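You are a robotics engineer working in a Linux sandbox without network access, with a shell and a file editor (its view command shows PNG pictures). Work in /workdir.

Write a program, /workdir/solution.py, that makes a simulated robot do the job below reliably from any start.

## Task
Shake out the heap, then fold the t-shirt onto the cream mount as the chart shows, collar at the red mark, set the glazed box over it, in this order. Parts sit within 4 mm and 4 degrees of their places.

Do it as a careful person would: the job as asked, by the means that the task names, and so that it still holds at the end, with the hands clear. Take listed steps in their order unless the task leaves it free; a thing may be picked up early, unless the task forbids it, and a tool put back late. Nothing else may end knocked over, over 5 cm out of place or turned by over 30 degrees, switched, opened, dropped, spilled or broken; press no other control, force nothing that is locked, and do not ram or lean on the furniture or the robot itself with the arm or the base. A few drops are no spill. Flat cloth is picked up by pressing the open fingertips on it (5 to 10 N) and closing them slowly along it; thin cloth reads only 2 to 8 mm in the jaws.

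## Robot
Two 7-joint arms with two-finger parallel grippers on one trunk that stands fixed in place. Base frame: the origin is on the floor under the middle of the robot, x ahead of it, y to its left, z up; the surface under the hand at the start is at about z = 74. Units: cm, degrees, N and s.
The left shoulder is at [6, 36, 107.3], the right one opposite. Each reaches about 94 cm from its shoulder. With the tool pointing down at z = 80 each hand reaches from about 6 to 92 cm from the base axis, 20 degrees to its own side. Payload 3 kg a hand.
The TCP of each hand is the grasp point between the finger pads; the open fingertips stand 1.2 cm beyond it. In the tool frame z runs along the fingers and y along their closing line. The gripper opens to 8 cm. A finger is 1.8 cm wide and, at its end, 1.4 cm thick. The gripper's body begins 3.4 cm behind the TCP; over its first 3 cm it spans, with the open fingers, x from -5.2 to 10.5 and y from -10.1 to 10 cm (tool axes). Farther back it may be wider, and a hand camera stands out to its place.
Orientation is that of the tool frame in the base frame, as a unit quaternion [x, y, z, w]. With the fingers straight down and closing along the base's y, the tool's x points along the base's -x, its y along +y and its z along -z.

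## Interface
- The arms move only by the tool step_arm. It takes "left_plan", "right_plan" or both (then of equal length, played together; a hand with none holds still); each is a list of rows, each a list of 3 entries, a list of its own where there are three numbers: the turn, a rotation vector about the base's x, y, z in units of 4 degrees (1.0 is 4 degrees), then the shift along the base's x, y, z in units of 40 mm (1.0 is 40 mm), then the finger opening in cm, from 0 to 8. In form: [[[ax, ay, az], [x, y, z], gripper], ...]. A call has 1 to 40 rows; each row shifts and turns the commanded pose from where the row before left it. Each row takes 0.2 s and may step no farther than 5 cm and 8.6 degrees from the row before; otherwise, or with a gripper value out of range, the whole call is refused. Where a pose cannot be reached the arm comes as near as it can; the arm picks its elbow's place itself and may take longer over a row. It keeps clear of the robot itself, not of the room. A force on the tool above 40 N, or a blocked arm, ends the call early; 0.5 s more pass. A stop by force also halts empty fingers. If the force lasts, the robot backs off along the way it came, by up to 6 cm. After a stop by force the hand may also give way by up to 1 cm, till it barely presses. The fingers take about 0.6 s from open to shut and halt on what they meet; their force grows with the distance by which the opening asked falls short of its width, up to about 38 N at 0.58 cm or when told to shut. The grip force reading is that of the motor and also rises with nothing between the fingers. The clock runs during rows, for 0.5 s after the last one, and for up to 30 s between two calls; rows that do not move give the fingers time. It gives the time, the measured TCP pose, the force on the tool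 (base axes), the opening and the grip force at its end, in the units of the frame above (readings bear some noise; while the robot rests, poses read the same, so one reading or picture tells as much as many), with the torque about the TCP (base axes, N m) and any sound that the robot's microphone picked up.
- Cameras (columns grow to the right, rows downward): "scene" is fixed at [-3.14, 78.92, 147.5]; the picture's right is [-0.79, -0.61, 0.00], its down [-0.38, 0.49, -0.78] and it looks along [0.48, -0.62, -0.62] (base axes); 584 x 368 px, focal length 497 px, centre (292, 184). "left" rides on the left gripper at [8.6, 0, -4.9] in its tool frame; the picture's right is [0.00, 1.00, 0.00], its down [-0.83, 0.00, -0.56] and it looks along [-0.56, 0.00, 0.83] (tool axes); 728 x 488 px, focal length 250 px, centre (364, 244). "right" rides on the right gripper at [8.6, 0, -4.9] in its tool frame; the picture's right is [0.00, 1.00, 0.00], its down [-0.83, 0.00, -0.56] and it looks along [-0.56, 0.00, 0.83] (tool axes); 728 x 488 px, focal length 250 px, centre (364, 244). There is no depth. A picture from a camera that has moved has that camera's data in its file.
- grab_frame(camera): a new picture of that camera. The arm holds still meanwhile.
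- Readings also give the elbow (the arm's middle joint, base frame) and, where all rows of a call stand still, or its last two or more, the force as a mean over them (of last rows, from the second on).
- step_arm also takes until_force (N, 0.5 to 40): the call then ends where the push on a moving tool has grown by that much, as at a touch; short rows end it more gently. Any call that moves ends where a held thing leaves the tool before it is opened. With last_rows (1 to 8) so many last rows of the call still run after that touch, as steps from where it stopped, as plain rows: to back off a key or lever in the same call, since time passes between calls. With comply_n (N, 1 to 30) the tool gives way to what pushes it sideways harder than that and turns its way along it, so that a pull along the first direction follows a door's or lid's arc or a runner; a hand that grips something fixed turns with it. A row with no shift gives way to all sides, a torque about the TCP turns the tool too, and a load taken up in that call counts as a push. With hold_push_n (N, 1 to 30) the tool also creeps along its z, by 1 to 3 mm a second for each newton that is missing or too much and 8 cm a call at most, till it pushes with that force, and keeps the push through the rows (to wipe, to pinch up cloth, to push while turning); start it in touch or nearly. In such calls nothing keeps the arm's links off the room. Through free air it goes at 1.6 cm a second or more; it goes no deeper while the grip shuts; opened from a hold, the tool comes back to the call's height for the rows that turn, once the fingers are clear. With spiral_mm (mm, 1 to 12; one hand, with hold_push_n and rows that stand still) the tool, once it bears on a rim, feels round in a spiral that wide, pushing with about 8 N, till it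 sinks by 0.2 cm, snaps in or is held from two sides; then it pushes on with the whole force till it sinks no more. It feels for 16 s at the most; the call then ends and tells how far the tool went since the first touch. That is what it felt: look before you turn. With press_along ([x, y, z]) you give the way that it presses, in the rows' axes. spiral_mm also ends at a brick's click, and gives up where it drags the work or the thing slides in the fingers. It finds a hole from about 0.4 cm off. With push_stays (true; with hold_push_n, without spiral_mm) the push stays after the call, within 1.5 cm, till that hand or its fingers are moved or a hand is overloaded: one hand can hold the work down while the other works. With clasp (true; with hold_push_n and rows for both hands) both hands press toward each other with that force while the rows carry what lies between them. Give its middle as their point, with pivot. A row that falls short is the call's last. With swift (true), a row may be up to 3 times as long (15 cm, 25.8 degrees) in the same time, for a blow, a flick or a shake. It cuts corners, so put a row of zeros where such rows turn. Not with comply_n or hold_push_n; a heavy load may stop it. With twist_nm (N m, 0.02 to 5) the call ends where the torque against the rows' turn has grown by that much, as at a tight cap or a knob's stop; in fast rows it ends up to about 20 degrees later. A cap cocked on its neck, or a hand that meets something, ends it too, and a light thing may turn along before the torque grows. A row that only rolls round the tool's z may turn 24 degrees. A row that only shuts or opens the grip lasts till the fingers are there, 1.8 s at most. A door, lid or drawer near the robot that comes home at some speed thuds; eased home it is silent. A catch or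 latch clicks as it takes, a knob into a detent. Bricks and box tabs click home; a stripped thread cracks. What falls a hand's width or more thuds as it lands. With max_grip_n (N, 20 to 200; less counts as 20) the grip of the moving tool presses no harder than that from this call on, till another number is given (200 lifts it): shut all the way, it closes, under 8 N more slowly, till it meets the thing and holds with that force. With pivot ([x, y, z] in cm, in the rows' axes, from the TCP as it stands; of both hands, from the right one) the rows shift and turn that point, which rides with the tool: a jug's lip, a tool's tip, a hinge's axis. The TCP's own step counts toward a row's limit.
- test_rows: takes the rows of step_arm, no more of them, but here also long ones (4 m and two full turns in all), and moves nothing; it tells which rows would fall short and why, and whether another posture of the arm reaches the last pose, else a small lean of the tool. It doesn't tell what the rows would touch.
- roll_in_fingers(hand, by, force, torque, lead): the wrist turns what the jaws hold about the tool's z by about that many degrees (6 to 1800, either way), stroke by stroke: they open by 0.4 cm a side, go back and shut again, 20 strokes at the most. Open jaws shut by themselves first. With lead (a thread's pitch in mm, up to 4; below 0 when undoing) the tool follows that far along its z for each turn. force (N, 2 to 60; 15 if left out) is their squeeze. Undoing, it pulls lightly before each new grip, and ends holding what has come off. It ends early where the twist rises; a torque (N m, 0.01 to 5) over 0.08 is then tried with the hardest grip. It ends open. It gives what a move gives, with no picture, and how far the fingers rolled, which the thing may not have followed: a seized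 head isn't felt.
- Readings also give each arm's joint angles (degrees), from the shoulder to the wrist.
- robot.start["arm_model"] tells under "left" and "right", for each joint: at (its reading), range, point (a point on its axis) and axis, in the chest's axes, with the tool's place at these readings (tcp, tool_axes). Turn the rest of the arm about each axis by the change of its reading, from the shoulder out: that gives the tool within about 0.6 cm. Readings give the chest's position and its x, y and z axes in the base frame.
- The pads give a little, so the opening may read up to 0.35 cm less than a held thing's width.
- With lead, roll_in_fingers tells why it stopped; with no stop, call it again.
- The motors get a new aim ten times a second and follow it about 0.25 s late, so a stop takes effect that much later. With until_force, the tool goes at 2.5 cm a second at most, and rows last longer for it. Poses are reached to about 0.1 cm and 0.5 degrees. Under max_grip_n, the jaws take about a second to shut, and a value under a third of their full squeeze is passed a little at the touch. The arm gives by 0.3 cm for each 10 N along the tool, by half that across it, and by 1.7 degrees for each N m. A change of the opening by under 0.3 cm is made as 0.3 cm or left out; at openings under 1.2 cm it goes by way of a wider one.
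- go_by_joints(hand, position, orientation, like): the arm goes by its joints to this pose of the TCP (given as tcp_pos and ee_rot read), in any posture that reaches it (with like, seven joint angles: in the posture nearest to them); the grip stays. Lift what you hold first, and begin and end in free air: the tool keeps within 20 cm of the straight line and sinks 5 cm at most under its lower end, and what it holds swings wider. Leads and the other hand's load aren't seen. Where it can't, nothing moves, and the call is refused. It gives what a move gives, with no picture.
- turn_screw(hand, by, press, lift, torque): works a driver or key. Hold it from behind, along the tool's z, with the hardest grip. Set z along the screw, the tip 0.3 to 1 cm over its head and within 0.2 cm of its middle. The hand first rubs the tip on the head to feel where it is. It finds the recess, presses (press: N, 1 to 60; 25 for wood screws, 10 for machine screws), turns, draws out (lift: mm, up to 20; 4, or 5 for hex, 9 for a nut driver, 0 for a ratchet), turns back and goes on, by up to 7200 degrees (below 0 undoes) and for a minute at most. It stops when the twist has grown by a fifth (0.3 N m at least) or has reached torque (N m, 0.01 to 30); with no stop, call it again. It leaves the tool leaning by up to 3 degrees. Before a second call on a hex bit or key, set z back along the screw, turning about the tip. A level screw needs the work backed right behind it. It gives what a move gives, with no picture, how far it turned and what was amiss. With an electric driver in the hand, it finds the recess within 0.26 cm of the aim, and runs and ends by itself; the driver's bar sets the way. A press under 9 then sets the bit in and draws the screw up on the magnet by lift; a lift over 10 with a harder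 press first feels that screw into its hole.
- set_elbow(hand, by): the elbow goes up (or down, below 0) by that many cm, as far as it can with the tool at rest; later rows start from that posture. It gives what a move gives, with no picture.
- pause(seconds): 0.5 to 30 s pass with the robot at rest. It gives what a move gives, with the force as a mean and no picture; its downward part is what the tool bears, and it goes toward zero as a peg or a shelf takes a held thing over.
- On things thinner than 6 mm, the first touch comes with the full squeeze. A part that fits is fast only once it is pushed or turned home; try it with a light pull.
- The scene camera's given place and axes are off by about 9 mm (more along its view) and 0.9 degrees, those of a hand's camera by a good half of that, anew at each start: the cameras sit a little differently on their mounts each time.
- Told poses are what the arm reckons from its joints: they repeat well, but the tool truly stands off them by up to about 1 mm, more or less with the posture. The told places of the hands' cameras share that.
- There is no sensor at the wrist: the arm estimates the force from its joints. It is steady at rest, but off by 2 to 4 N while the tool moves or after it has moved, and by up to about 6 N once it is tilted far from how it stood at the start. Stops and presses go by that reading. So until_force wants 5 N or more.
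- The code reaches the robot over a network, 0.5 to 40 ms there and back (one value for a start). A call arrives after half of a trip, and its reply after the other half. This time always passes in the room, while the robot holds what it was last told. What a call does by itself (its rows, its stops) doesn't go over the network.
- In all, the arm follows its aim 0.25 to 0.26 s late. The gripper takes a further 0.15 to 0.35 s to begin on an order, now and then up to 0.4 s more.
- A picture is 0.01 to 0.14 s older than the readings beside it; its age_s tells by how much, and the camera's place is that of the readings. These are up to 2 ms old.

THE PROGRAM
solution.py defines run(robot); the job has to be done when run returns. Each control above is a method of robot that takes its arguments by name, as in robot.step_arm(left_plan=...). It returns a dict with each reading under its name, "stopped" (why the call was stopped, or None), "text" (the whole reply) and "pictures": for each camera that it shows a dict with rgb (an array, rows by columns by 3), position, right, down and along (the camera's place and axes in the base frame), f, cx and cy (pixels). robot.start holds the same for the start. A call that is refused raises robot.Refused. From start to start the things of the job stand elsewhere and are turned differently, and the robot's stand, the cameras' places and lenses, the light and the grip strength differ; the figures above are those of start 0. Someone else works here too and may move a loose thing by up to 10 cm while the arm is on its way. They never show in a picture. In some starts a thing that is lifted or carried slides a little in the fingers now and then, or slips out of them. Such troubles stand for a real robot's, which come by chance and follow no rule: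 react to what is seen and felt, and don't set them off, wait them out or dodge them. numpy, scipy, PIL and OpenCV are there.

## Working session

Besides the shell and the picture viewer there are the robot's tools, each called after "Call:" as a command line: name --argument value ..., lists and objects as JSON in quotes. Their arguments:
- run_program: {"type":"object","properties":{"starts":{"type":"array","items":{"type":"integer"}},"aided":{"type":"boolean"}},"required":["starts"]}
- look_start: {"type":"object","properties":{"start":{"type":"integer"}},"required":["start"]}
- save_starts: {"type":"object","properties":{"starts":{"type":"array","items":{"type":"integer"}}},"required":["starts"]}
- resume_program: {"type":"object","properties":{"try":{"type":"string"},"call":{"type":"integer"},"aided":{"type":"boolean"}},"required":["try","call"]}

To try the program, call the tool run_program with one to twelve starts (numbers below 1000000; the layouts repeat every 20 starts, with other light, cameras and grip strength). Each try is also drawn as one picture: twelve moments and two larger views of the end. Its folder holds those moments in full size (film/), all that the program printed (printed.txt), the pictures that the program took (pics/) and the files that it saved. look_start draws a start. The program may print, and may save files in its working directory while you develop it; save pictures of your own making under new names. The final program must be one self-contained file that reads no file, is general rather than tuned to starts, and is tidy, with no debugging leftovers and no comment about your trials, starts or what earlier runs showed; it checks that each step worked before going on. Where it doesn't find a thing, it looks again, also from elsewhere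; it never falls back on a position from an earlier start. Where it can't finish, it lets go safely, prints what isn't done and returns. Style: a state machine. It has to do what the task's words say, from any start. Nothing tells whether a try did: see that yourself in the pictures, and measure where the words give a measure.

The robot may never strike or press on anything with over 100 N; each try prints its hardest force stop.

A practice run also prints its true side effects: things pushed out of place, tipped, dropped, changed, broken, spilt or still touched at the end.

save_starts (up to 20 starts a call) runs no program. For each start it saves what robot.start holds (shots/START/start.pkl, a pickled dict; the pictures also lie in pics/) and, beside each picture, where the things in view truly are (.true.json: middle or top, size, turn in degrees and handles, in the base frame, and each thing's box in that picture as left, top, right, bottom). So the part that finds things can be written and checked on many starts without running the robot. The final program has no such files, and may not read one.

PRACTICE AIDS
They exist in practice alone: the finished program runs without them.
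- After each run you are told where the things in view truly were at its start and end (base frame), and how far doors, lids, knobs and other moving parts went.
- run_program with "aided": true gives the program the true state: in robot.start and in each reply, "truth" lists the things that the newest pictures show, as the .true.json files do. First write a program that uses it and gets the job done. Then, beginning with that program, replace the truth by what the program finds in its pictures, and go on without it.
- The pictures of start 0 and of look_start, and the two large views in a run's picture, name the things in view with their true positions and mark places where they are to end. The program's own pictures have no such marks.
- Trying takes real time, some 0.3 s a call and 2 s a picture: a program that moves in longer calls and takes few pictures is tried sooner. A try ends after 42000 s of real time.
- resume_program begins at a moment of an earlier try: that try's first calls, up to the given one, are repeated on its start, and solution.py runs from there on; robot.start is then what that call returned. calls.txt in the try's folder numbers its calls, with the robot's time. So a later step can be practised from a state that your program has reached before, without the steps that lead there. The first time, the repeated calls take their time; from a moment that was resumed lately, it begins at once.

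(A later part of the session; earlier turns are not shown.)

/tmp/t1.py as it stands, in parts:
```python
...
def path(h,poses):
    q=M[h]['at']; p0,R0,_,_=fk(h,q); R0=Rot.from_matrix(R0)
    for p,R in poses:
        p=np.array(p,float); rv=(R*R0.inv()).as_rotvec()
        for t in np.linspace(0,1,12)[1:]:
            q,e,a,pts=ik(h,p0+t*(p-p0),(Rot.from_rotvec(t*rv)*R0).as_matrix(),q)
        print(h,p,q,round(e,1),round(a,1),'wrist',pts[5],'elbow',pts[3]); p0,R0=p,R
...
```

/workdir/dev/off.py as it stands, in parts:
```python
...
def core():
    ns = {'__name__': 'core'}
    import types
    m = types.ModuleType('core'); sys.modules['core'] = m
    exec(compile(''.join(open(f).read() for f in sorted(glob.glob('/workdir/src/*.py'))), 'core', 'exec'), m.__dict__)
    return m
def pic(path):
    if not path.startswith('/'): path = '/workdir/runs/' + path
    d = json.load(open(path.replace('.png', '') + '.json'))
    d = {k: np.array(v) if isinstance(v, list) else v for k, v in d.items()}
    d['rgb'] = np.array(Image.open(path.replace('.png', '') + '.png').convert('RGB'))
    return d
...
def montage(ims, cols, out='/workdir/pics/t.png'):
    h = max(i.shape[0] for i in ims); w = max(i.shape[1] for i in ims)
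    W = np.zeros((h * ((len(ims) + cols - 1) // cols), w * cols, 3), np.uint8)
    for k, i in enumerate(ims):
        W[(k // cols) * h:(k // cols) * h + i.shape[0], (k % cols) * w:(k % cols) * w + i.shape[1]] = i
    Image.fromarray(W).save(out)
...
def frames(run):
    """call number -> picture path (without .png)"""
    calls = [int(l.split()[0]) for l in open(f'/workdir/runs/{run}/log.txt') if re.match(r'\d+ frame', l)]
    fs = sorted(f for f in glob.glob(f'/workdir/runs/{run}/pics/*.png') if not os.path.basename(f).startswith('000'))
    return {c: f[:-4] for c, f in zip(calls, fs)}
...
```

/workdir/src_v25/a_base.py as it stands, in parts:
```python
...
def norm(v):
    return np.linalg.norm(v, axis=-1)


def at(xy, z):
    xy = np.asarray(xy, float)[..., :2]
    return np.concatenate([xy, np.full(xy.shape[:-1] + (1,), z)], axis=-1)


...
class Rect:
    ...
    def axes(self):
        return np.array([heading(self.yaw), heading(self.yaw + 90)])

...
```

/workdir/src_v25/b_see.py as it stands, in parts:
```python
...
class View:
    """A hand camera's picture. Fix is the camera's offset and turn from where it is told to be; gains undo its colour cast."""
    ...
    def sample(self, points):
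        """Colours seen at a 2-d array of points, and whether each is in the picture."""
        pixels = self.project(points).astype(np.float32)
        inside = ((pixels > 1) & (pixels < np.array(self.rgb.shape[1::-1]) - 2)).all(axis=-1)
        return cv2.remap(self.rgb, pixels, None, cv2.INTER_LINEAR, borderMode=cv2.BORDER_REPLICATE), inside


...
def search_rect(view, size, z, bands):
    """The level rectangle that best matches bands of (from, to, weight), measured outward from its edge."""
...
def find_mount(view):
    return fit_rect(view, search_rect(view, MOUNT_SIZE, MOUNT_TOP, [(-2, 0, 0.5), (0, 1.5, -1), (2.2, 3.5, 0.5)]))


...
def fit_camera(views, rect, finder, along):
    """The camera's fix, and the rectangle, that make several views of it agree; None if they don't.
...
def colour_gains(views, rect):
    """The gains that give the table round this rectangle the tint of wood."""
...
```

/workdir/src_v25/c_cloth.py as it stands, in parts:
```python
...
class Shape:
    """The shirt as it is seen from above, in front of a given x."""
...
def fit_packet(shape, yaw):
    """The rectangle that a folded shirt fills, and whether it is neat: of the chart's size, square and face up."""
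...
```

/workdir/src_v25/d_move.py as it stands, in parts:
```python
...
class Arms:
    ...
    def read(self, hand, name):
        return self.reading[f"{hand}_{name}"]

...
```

View /workdir/runs/025_start1013/film.png

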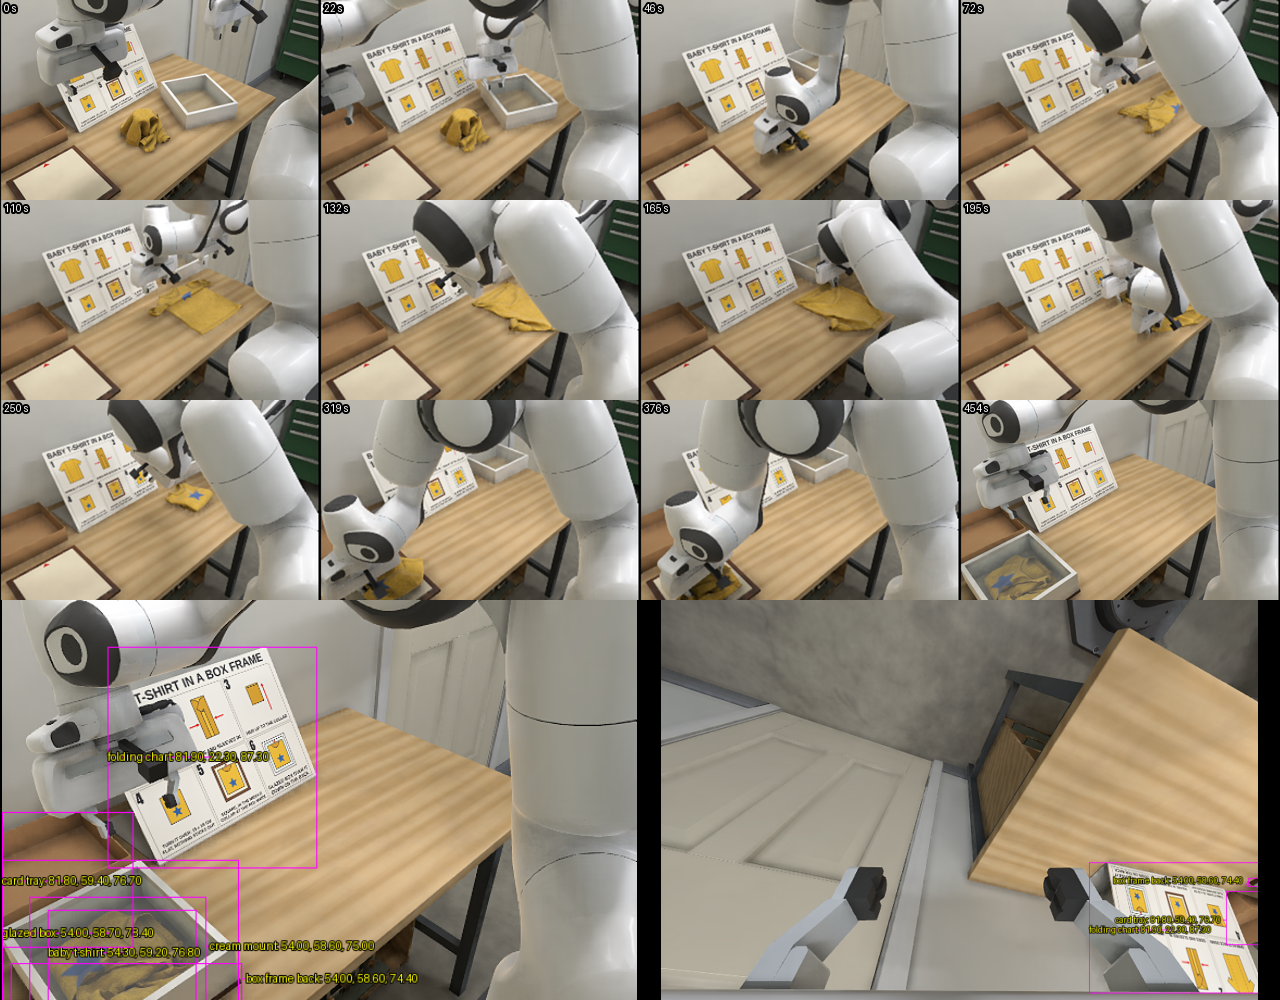

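```bash
cd /workdir
ls runs/025_start1013 runs/025_start1013/film | head -40; ls runs/025_start1013/pics | wc -l;  ls runs/025_start1013/pics | head -8; cut -c1-170 runs/025_start1013/calls.txt | sed -n 130,200p; cat dev/c.py
```

```text
runs/025_start1013:
calls.txt
film
film.png
pics
printed.txt
solution.py

runs/025_start1013/film:
00_0s.png
01_22s.png
02_46s.png
03_72s.png
04_110s.png
05_132s.png
06_165s.png
07_195s.png
08_250s.png
09_319s.png
10_376s.png
11_454s.png
110
000_left.json
000_left.png
000_right.json
000_right.png
000_scene.json
000_scene.png
003_left.json
003_left.png
130 275.3 s step_arm
131 275.4 s grab_frame
132 277.7 s step_arm
133 277.8 s grab_frame
134 278.0 s test_rows
135 280.8 s step_arm
136 280.8 s grab_frame
137 282.0 s step_arm
138 285.8 s step_arm
139 286.7 s step_arm
140 289.6 s step_arm
141 292.0 s step_arm
142 292.9 s step_arm
143 293.9 s step_arm
144 296.0 s step_arm
145 296.1 s grab_frame
146 298.4 s step_arm
147 298.4 s grab_frame
148 298.7 s test_rows
149 301.2 s step_arm
150 301.3 s grab_frame
151 302.4 s step_arm
152 310.2 s step_arm
153 311.1 s step_arm
154 319.2 s step_arm
155 322.2 s step_arm
156 323.4 s step_arm
157 323.4 s grab_frame
158 325.8 s step_arm
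159 331.8 s step_arm
160 332.9 s step_arm
161 334.6 s step_arm
162 334.6 s grab_frame
163 337.1 s step_arm
164 343.4 s step_arm
165 344.5 s step_arm
166 346.1 s step_arm
167 346.1 s grab_frame
168 348.4 s step_arm
169 353.3 s step_arm
170 354.3 s step_arm
171 356.0 s step_arm
172 356.1 s grab_frame
173 358.3 s step_arm
174 362.5 s step_arm
175 363.4 s step_arm
176 365.1 s step_arm
177 365.2 s grab_frame
178 367.4 s step_arm
179 371.2 s step_arm
180 372.1 s step_arm
181 373.7 s step_arm
182 373.8 s grab_frame
183 376.0 s step_arm
184 379.5 s step_arm
185 380.5 s step_arm
186 382.8 s step_arm
187 382.8 s grab_frame
188 385.1 s step_arm
189 388.4 s step_arm
190 390.1 s step_arm
191 391.9 s step_arm
192 391.9 s grab_frame
193 393.7 s step_arm
194 393.7 s grab_frame
195 396.1 s step_arm
196 396.1 s grab_frame
197 397.3 s step_arm
198 400.0 s step_arm
199 407.7 s step_arm
200 410.5 s step_arm
"""c.py cols scale run:call,call ... -> pics/t.png (pictures by call number)"""
import sys; sys.path.insert(0,'/workdir/dev')
from off import *
from PIL import ImageDraw
cols, sc = int(sys.argv[1]), float(sys.argv[2]); ims=[]
for a in sys.argv[3:]:
    r, ps = a.split(':'); r=os.path.basename(sorted(glob.glob(f'/workdir/runs/*{r}'))[-1]); F=frames(r); cs=[]
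    for p in ps.split(','):
        lo,_,hi=p.partition('-'); cs+=[c for c in F if int(lo)<=c<=int(hi or lo)]
    for c in cs:
        im=Image.open(F[c]+'.png').convert('RGB')
        if 'scene' not in F[c]: im=im.rotate(180)
        w,h=int(728*sc),int(488*sc); k=min(w/im.width,h/im.height); im=im.resize((int(im.width*k),int(im.height*k)),Image.LANCZOS)
        ImageDraw.Draw(im).text((3,3),f'{r[-3:]} #{c} {F[c].split("_")[-1]}',fill=(255,0,255)); ims.append(np.array(im))
montage(ims,cols)
```

```bash
cd /workdir; cat dev/off.py | head -60; python3 dev/c.py 4 0.5 1013:131-194
```

```text
"""offline helpers"""
import sys, json, glob, os, time
import numpy as np, cv2
from PIL import Image
def core():
    ns = {'__name__': 'core'}
    import types
    m = types.ModuleType('core'); sys.modules['core'] = m
    exec(compile(''.join(open(f).read() for f in sorted(glob.glob('/workdir/src/*.py'))), 'core', 'exec'), m.__dict__)
    return m
def pic(path):
    if not path.startswith('/'): path = '/workdir/runs/' + path
    d = json.load(open(path.replace('.png', '') + '.json'))
    d = {k: np.array(v) if isinstance(v, list) else v for k, v in d.items()}
    d['rgb'] = np.array(Image.open(path.replace('.png', '') + '.png').convert('RGB'))
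    return d
def truth(s):
    T = {}
    for c in ('scene', 'left', 'right'):
        for t in json.load(open(f'/workdir/shots/{s % 20}/pics/000_{c}.true.json'))['things']: T[t['name']] = t
    T.setdefault('cream mount', {'name': 'cream mount', 'centre': [round(T['baby t-shirt']['centre'][0] / 5) * 5 - 1, round(T['baby t-shirt']['centre'][1] / 5) * 5 + 33.5, 75.0], 'yaw': -90.0})
    return T
def montage(ims, cols, out='/workdir/pics/t.png'):
    h = max(i.shape[0] for i in ims); w = max(i.shape[1] for i in ims)
    W = np.zeros((h * ((len(ims) + cols - 1) // cols), w * cols, 3), np.uint8)
    for k, i in enumerate(ims):
        W[(k // cols) * h:(k // cols) * h + i.shape[0], (k % cols) * w:(k % cols) * w + i.shape[1]] = i
    Image.fromarray(W).save(out)
import re
def frames(run):
    """call number -> picture path (without .png)"""
    calls = [int(l.split()[0]) for l in open(f'/workdir/runs/{run}/log.txt') if re.match(r'\d+ frame', l)]
    fs = sorted(f for f in glob.glob(f'/workdir/runs/{run}/pics/*.png') if not os.path.basename(f).startswith('000'))
    return {c: f[:-4] for c, f in zip(calls, fs)}
def logtruth(run, call):
    for l in open(f'/workdir/runs/{run}/log.txt'):
        if l.startswith(f'{call} frame'):
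            return eval(l.split(' ', 3)[3])
def shirt(run, call):
    return next((t for t in logtruth(run, call) or [] if 'own_corners' in t), None)
def states(run):
    """[(state, first call, last call, trouble)]"""
    out, n = [], 0
    for l in open(f'/workdir/runs/{run}/log.txt'):
        m = re.match(r'(\d+) ', l)
        if m:
            n = int(m.group(1))
            if out: out[-1][2] = n
        elif l.startswith('STATE'): out.append([l.split()[1], n + 1, n, ''])
        elif l.startswith('TROUBLE'): out[-1][3] = l[8:40]
    return outTraceback (most recent call last):
  File "/workdir/dev/c.py", line 7, in <module>
    r, ps = a.split(':'); r=os.path.basename(sorted(glob.glob(f'/workdir/runs/*{r}'))[-1]); F=frames(r); cs=[]
                                                                                              ~~~~~~^^^
  File "/workdir/dev/off.py", line 32, in frames
    calls = [int(l.split()[0]) for l in open(f'/workdir/runs/{run}/log.txt') if re.match(r'\d+ frame', l)]
                                        ~~~~^^^^^^^^^^^^^^^^^^^^^^^^^^^^^^^^
FileNotFoundError: [Errno 2] No such file or directory: '/workdir/runs/025_start1013/log.txt'
```

```bash
cd /workdir; python3 - <<'EOF'
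s=open('dev/off.py').read()
s=s.replace('''    calls = [int(l.split()[0]) for l in open(f'/workdir/runs/{run}/log.txt') if re.match(r'\\d+ frame', l)]
''','''    calls = [int(l.split()[0]) for l in open(f'/workdir/runs/{run}/calls.txt') if 'grab_frame' in l]
''')
open('dev/off.py','w').write(s)
EOF
ls runs/025_start1013/pics | grep png | tr '\n' ' '; grep grab runs/025_start1013/calls.txt | cut -d' ' -f1 | tr '\n' ' '; python3 dev/c.py 4 0.5 1013:131-194
```

```text
000_left.png 000_right.png 000_scene.png 003_left.png 006_left.png 008_left.png 010_left.png 013_right.png 015_right.png 018_right.png 020_right.png 022_right.png 025_right.png 034_right.png 036_right.png 038_left.png 049_right.png 068_right.png 087_right.png 090_right.png 101_left.png 102_right.png 114_right.png 120_left.png 121_right.png 133_right.png 140_left.png 141_right.png 152_right.png 155_right.png 157_right.png 159_right.png 161_right.png 163_left.png 167_left.png 177_right.png 179_left.png 182_left.png 190_left.png 195_left.png 201_left.png 207_left.png 212_left.png 217_left.png 223_left.png 228_left.png 230_right.png 233_right.png 239_left.png 243_left.png 245_left.png 255_left.png 257_left.png 259_left.png 261_left.png 3 5 7 9 11 13 15 17 19 21 28 30 32 40 54 68 70 80 81 90 96 97 106 112 113 122 125 127 129 131 133 136 145 147 150 157 162 167 172 177 182 187 192 194 196 202 205 207 216 218 220 222 
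```

View /workdir/pics/t.png

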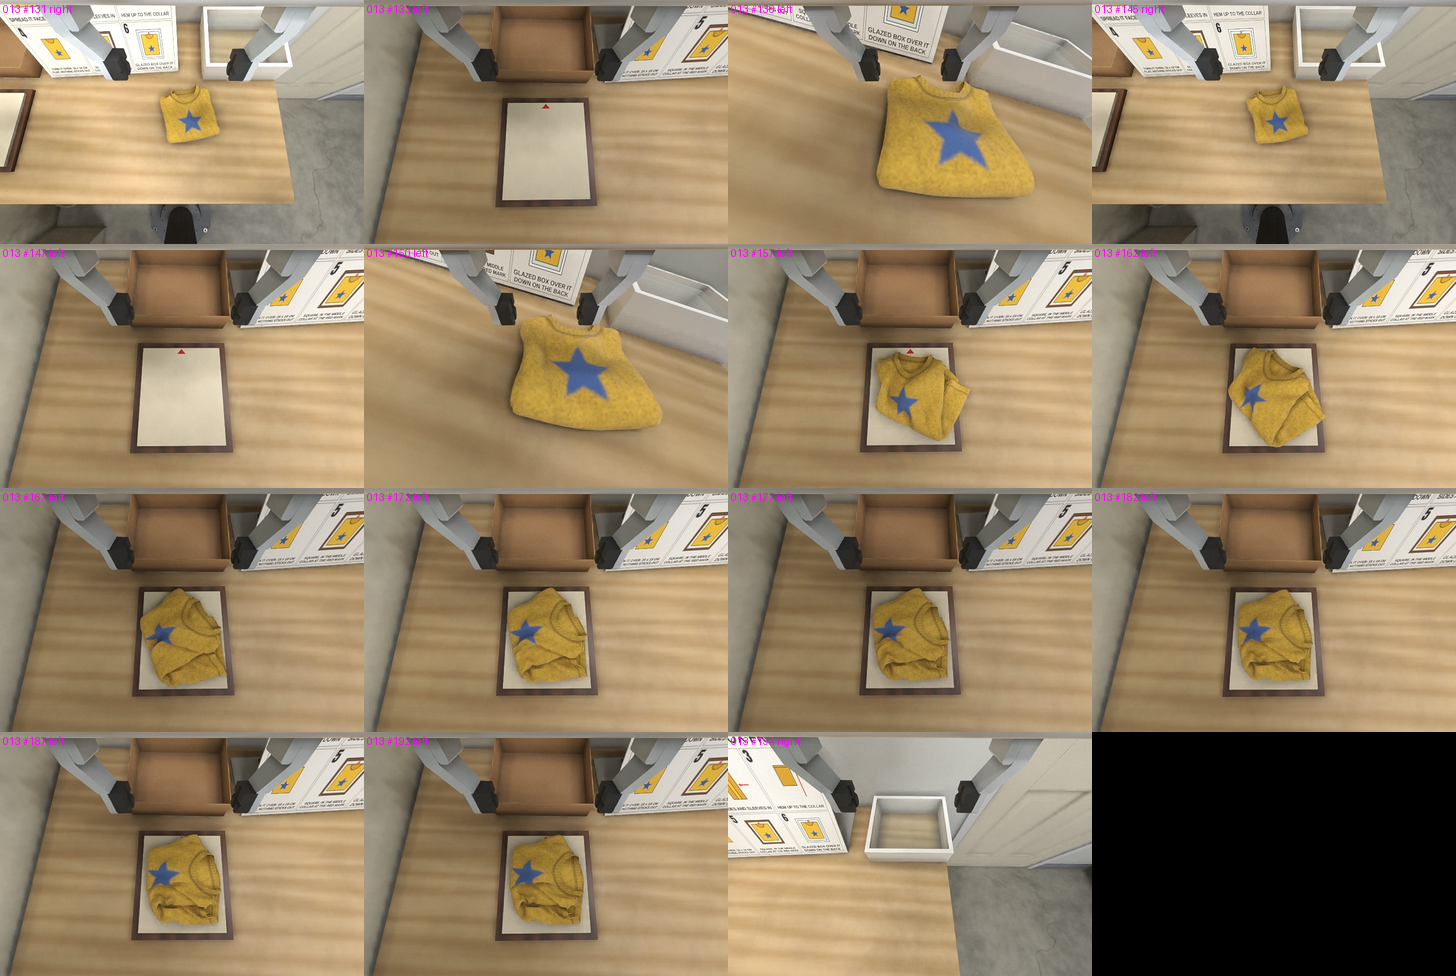

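```bash
cd /workdir; python3 dev/c.py 8 0.27 1018:60-420; cp pics/t.png pics/t1.png; python3 dev/c.py 8 0.27 1018:421-743; cp pics/t.png pics/t2.png
```

```text
(no output)
```

View /workdir/pics/t1.png

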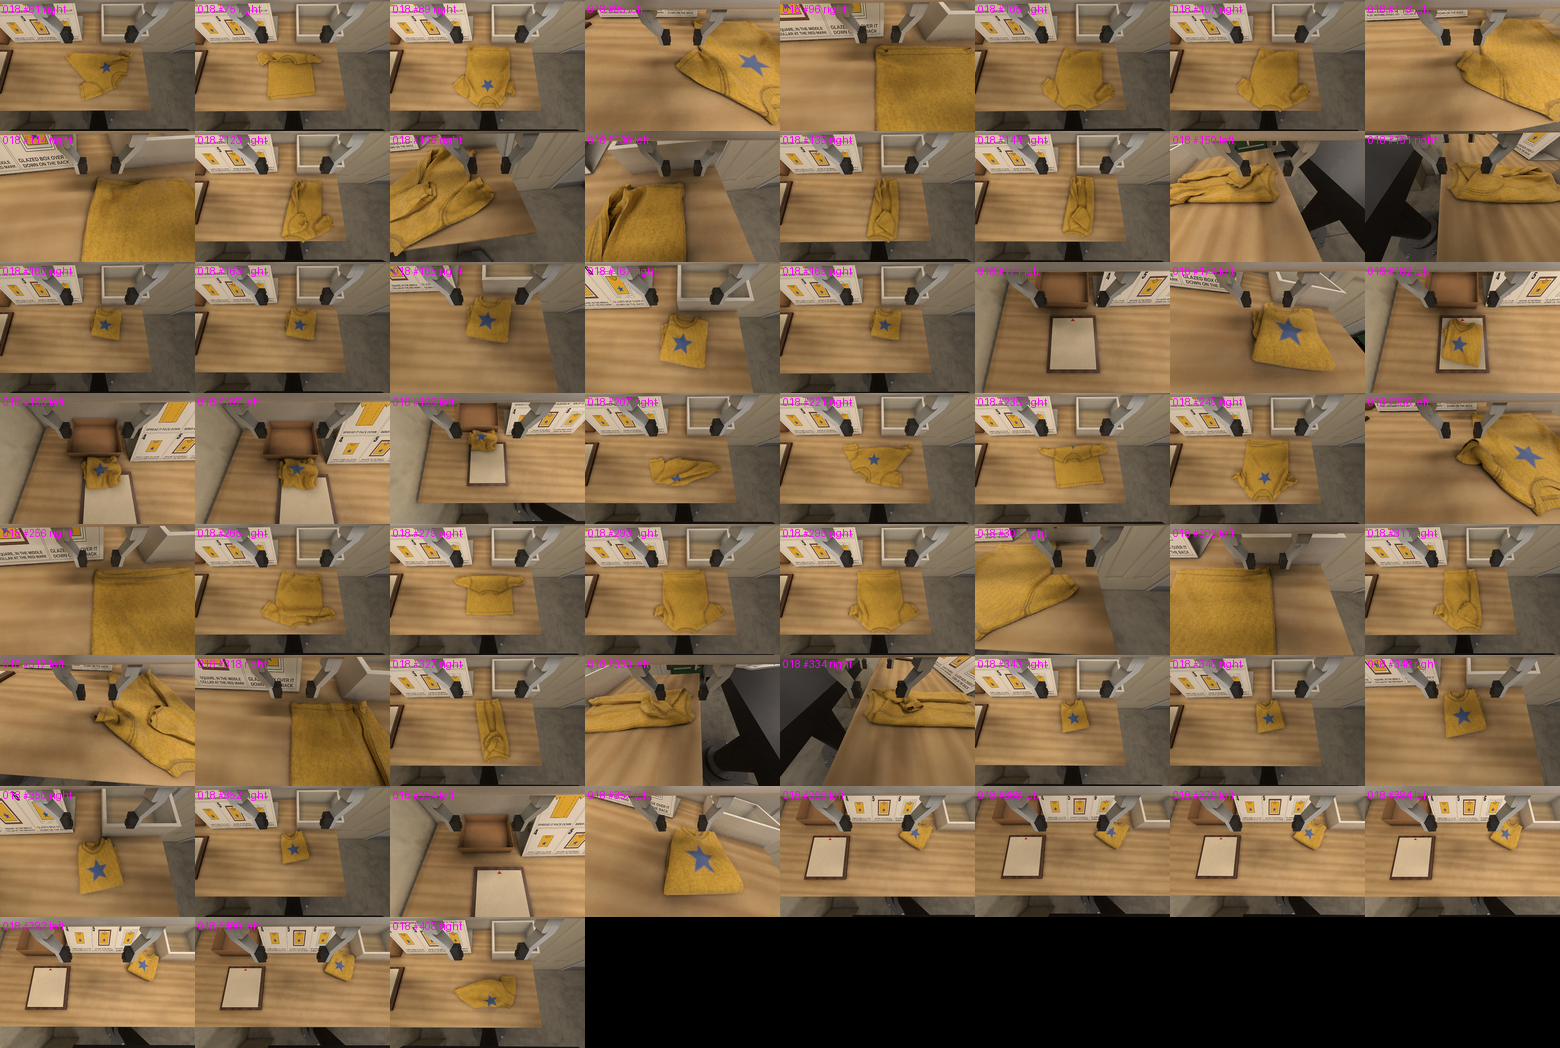

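View /workdir/pics/t2.png

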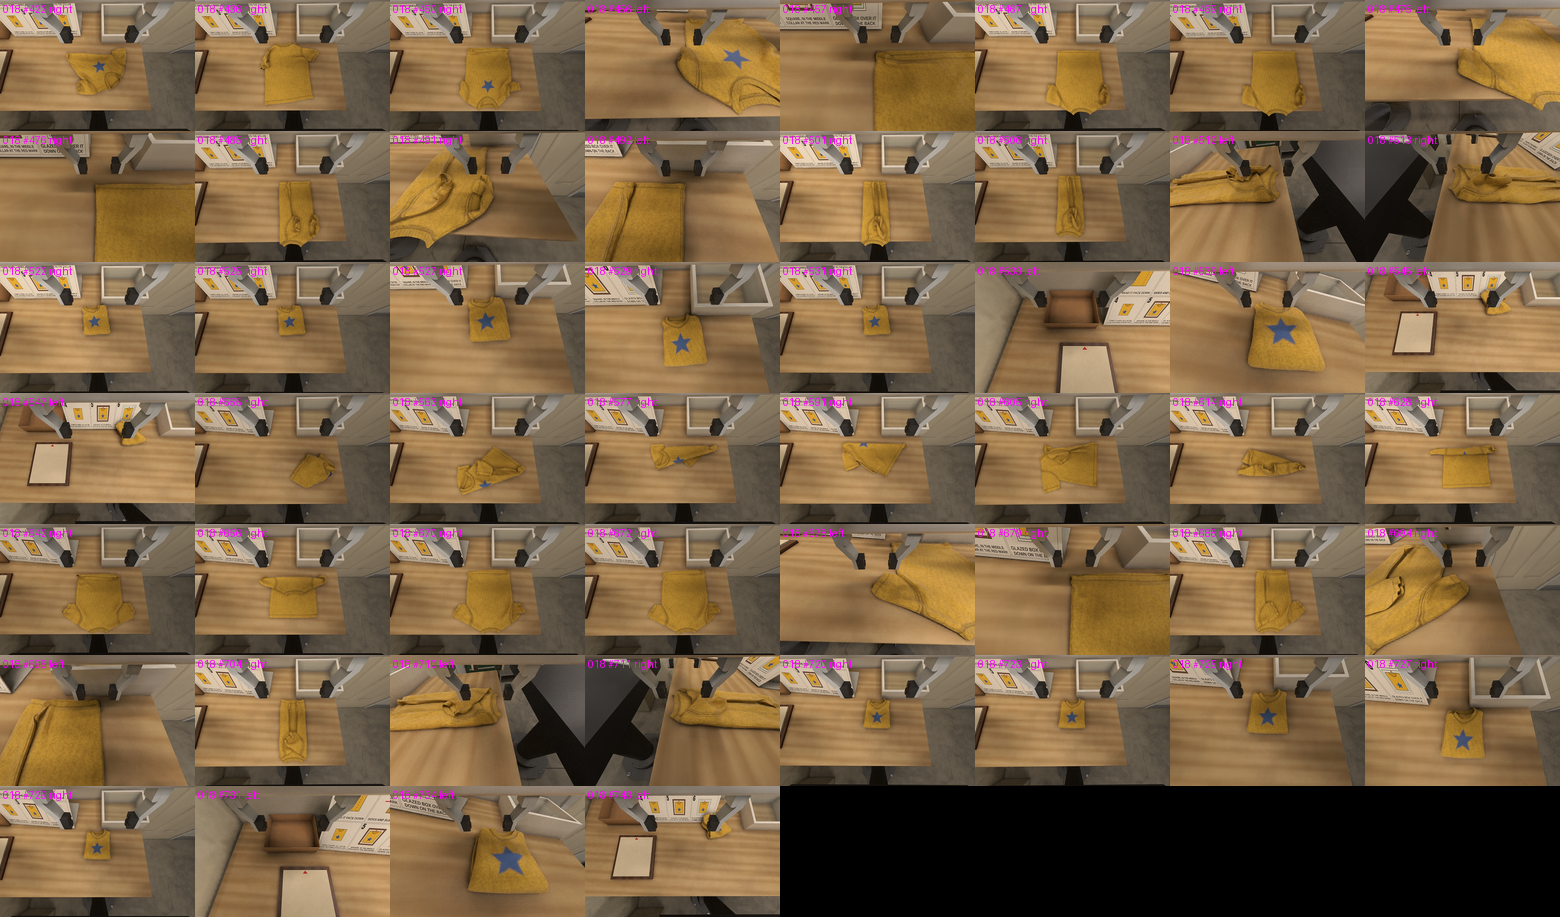

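```bash
cd /workdir; cat > dev/un.py <<'EOF'
"""offline: calibrations of an unaided run"""
import sys; sys.path.insert(0,'/workdir/dev')
from off import *
import pickle
C = core()
def runname(r): return os.path.basename(sorted(glob.glob(f'/workdir/runs/*{r}'))[-1])
def calib(r):
    r = runname(r); cache = f'/workdir/runs/{r}/cal.pkl'
    if os.path.exists(cache): return pickle.load(open(cache, 'rb'))
    F = frames(r); out = {}
    for hand, finder in (('left', C.find_mount), ('right', C.find_box)):
        fs = [F[c] for c in sorted(F) if F[c].endswith(hand)]
        k = next(i for i, f in enumerate(fs) if finder(C.View(pic(f), np.zeros(6))))
        views = [C.View(pic(f), np.zeros(6)) for f in fs[k:k + 4]]
        rect = finder(views[0])
        found = next(filter(None, (C.fit_camera(views, rect, finder, a) for a in (0, 1.3, -1.3))), None)
        fix, rect = found
        out[hand] = (fix, C.colour_gains(views, rect), (rect.centre, rect.yaw))
    pickle.dump(out, open(cache, 'wb')); return out
def view(r, call):
    cal, F = calib(r), frames(runname(r)); hand = F[call].split('_')[-1]
    return C.View(pic(F[call]), *cal[hand][:2])
fmt = lambda v: v and "(%.2f %.2f y%.1f s%.1fx%.1f)" % (*v.centre, v.yaw, *v.size)
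EOF
cat > /tmp/a.py <<'EOF'
import sys; sys.path.insert(0,'/workdir/dev')
from un import *
print(calib('1018')['left'])
for c in (171,182,190,192,354,533,731):
    v=view('1018',c); s=C.search_rect(v, C.MOUNT_SIZE, C.MOUNT_TOP, [(-2, 0, 0.5), (0, 1.5, -1), (2.2, 3.5, 0.5)])
    print(c, v.position.round(1), fmt(s), fmt(C.find_mount(v)))
EOF
python3 /tmp/a.py; python3 dev/c.py 2 1 1018:182,190,354,363; sed -n 178,200p runs/025_start1018/calls.txt
```

```text
(array([-0.1273277 ,  0.19765168, -0.70832832,  0.34078167,  0.12660855,
        0.21114216]), array([0.9232069 , 0.99708646, 1.08357807]), (array([48.9708431, 63.4797323]), np.float64(-0.004599752380583983)))
171 [ 48.9  63.3 105.8] (49.00 63.50 y2.0 s22.0x19.0) (48.99 63.47 y-0.0 s22.0x19.0)
182 [ 49.1  63.3 105.8] (76.00 68.50 y86.0 s22.0x19.0) (75.60 67.93 y88.0 s22.0x19.0)
190 [ 56.   67.8 105.9] (79.00 69.00 y-90.0 s22.0x19.0) (78.95 68.70 y-89.9 s22.0x19.0)
178 415.4 s step_arm
179 416.2 s step_arm
180 419.1 s step_arm
181 421.0 s step_arm
182 421.0 s grab_frame
183 423.8 s step_arm
184 432.5 s step_arm
185 434.0 s step_arm
186 437.3 s step_arm
187 438.2 s step_arm
188 439.2 s step_arm
189 441.1 s step_arm
190 441.1 s grab_frame
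191 444.1 s step_arm
192 447.6 s step_arm
193 450.8 s step_arm
194 451.7 s step_arm
195 452.6 s step_arm
196 454.6 s step_arm
197 454.6 s grab_frame
198 456.2 s step_arm
199 456.2 s grab_frame
200 456.3 s test_rowsTraceback (most recent call last):
  File "/tmp/a.py", line 5, in <module>
    v=view('1018',c); s=C.search_rect(v, C.MOUNT_SIZE, C.MOUNT_TOP, [(-2, 0, 0.5), (0, 1.5, -1), (2.2, 3.5, 0.5)])
  File "/workdir/dev/un.py", line 21, in view
    cal, F = calib(r), frames(runname(r)); hand = F[call].split('_')[-1]
                                                  ~^^^^^^
KeyError: 192
```

View /workdir/pics/t.png

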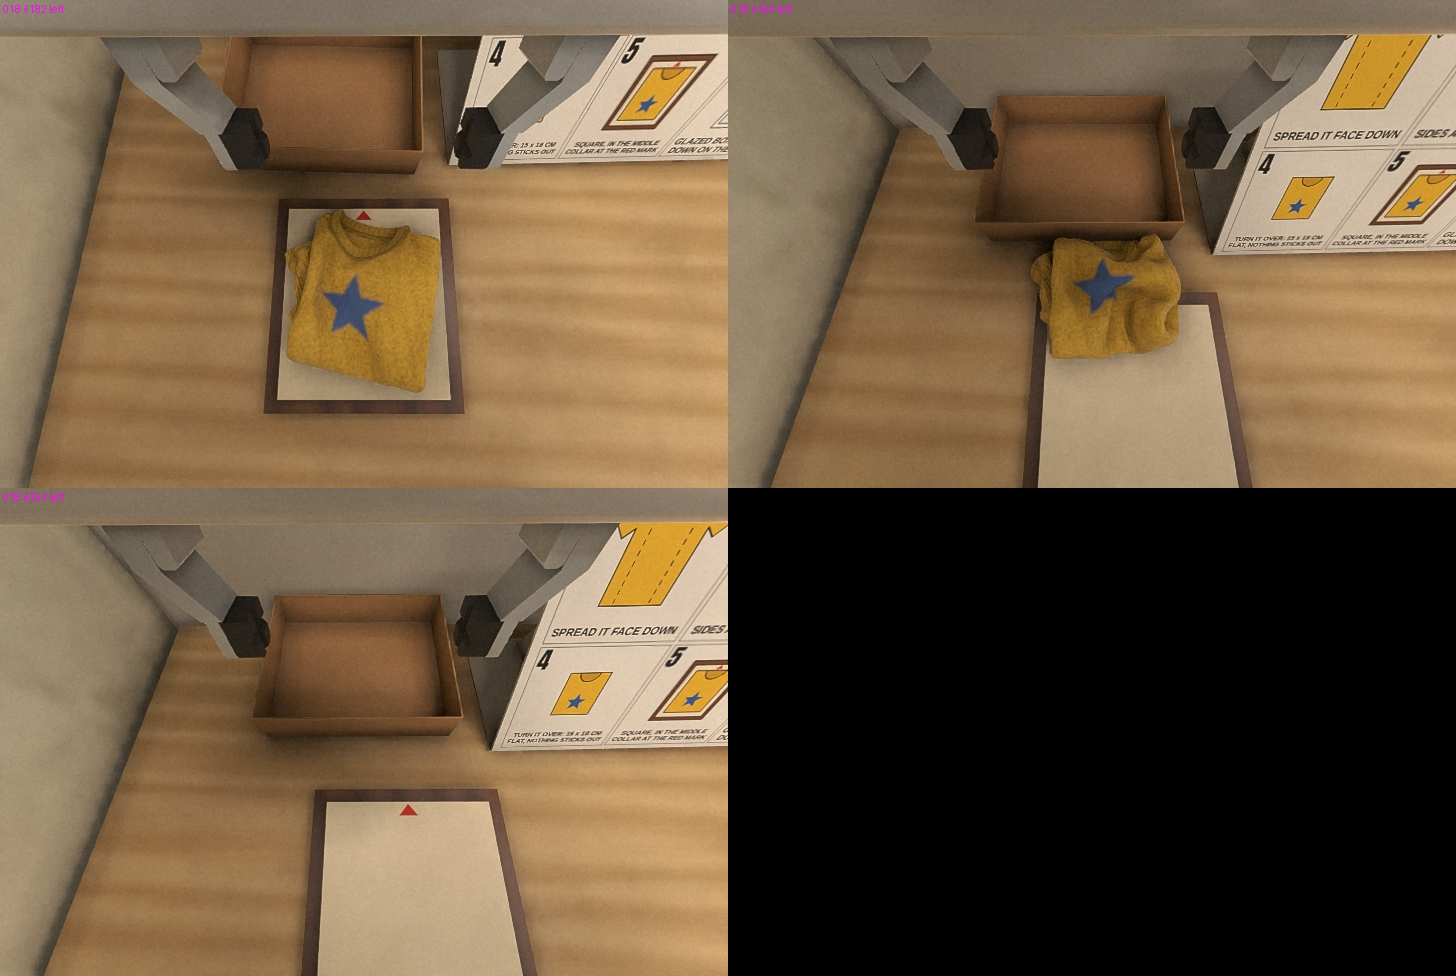

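```bash
cd /workdir; cat > dev/top.py <<'EOF'
"""top views of packets: top.py run start ..."""
import sys; sys.path.insert(0,'/workdir/dev')
from un import *
from PIL import ImageDraw
def topview(v, centre, z, half=14, px=9):
    n = int(2*half*px); g = (np.indices((n, n))[:, ::-1, ::-1].transpose(1,2,0) - n/2) / px + centre
    col, _ = v.sample(C.at(g, z)); return np.clip(col*1.15, 0, 255).astype(np.uint8)
def packets(r):
    """[(call, view, shape, onmount)] for each picture that shows a whole folded packet from above"""
    F = frames(runname(r)); m = calib(r)['left'][2][0]; out = []
    for c in sorted(F):
        if c < 40: continue
        v = view(r, c)
        if v.axes[2, 2] > -0.9 or v.position[2] < 103: continue
        on = F[c].endswith('left') and np.linalg.norm(v.position[:2] - m) < 3
        s = C.Shape(v, C.MOUNT_TOP + 1.5 if on else C.TABLE + 1.5, m[0] + (15 if on else 20))
        if s.whole and 180 < s.area < 340 and s.star > 3 and np.ptp(s.points, axis=0).max() < 28 and (not on or s.centre[1] > m[1] - 8): out.append((c, v, s, on))
    return out
if __name__ == '__main__':
    ims = []
    for r in sys.argv[1:]:
        P = packets(r); m = calib(r)['left'][2][0]
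        on = [p for p in P if p[3]]; before = [p for p in P if not p[3] and p[0] < on[0][0]]
        for c, v, s, o in (before[-1], on[0], on[-1]):
            rect, neat = C.fit_packet(s, 0)
            im = Image.fromarray(topview(v, m if o else s.centre, s.z)); d = ImageDraw.Draw(im)
            d.text((2, 2), f'{r} #{c} {rect.size[0]:.1f}x{rect.size[1]:.1f} y{rect.yaw:.0f} {neat} n{len(on)}', fill=(255, 0, 255)); ims.append(np.array(im))
    montage(ims, 6)
EOF
time python3 dev/top.py 1006 1007 1008 1009 1010 1011 1012 1014 1017 1019
```

```text
real	0m33.531s
user	0m32.282s
sys	0m1.288s
```

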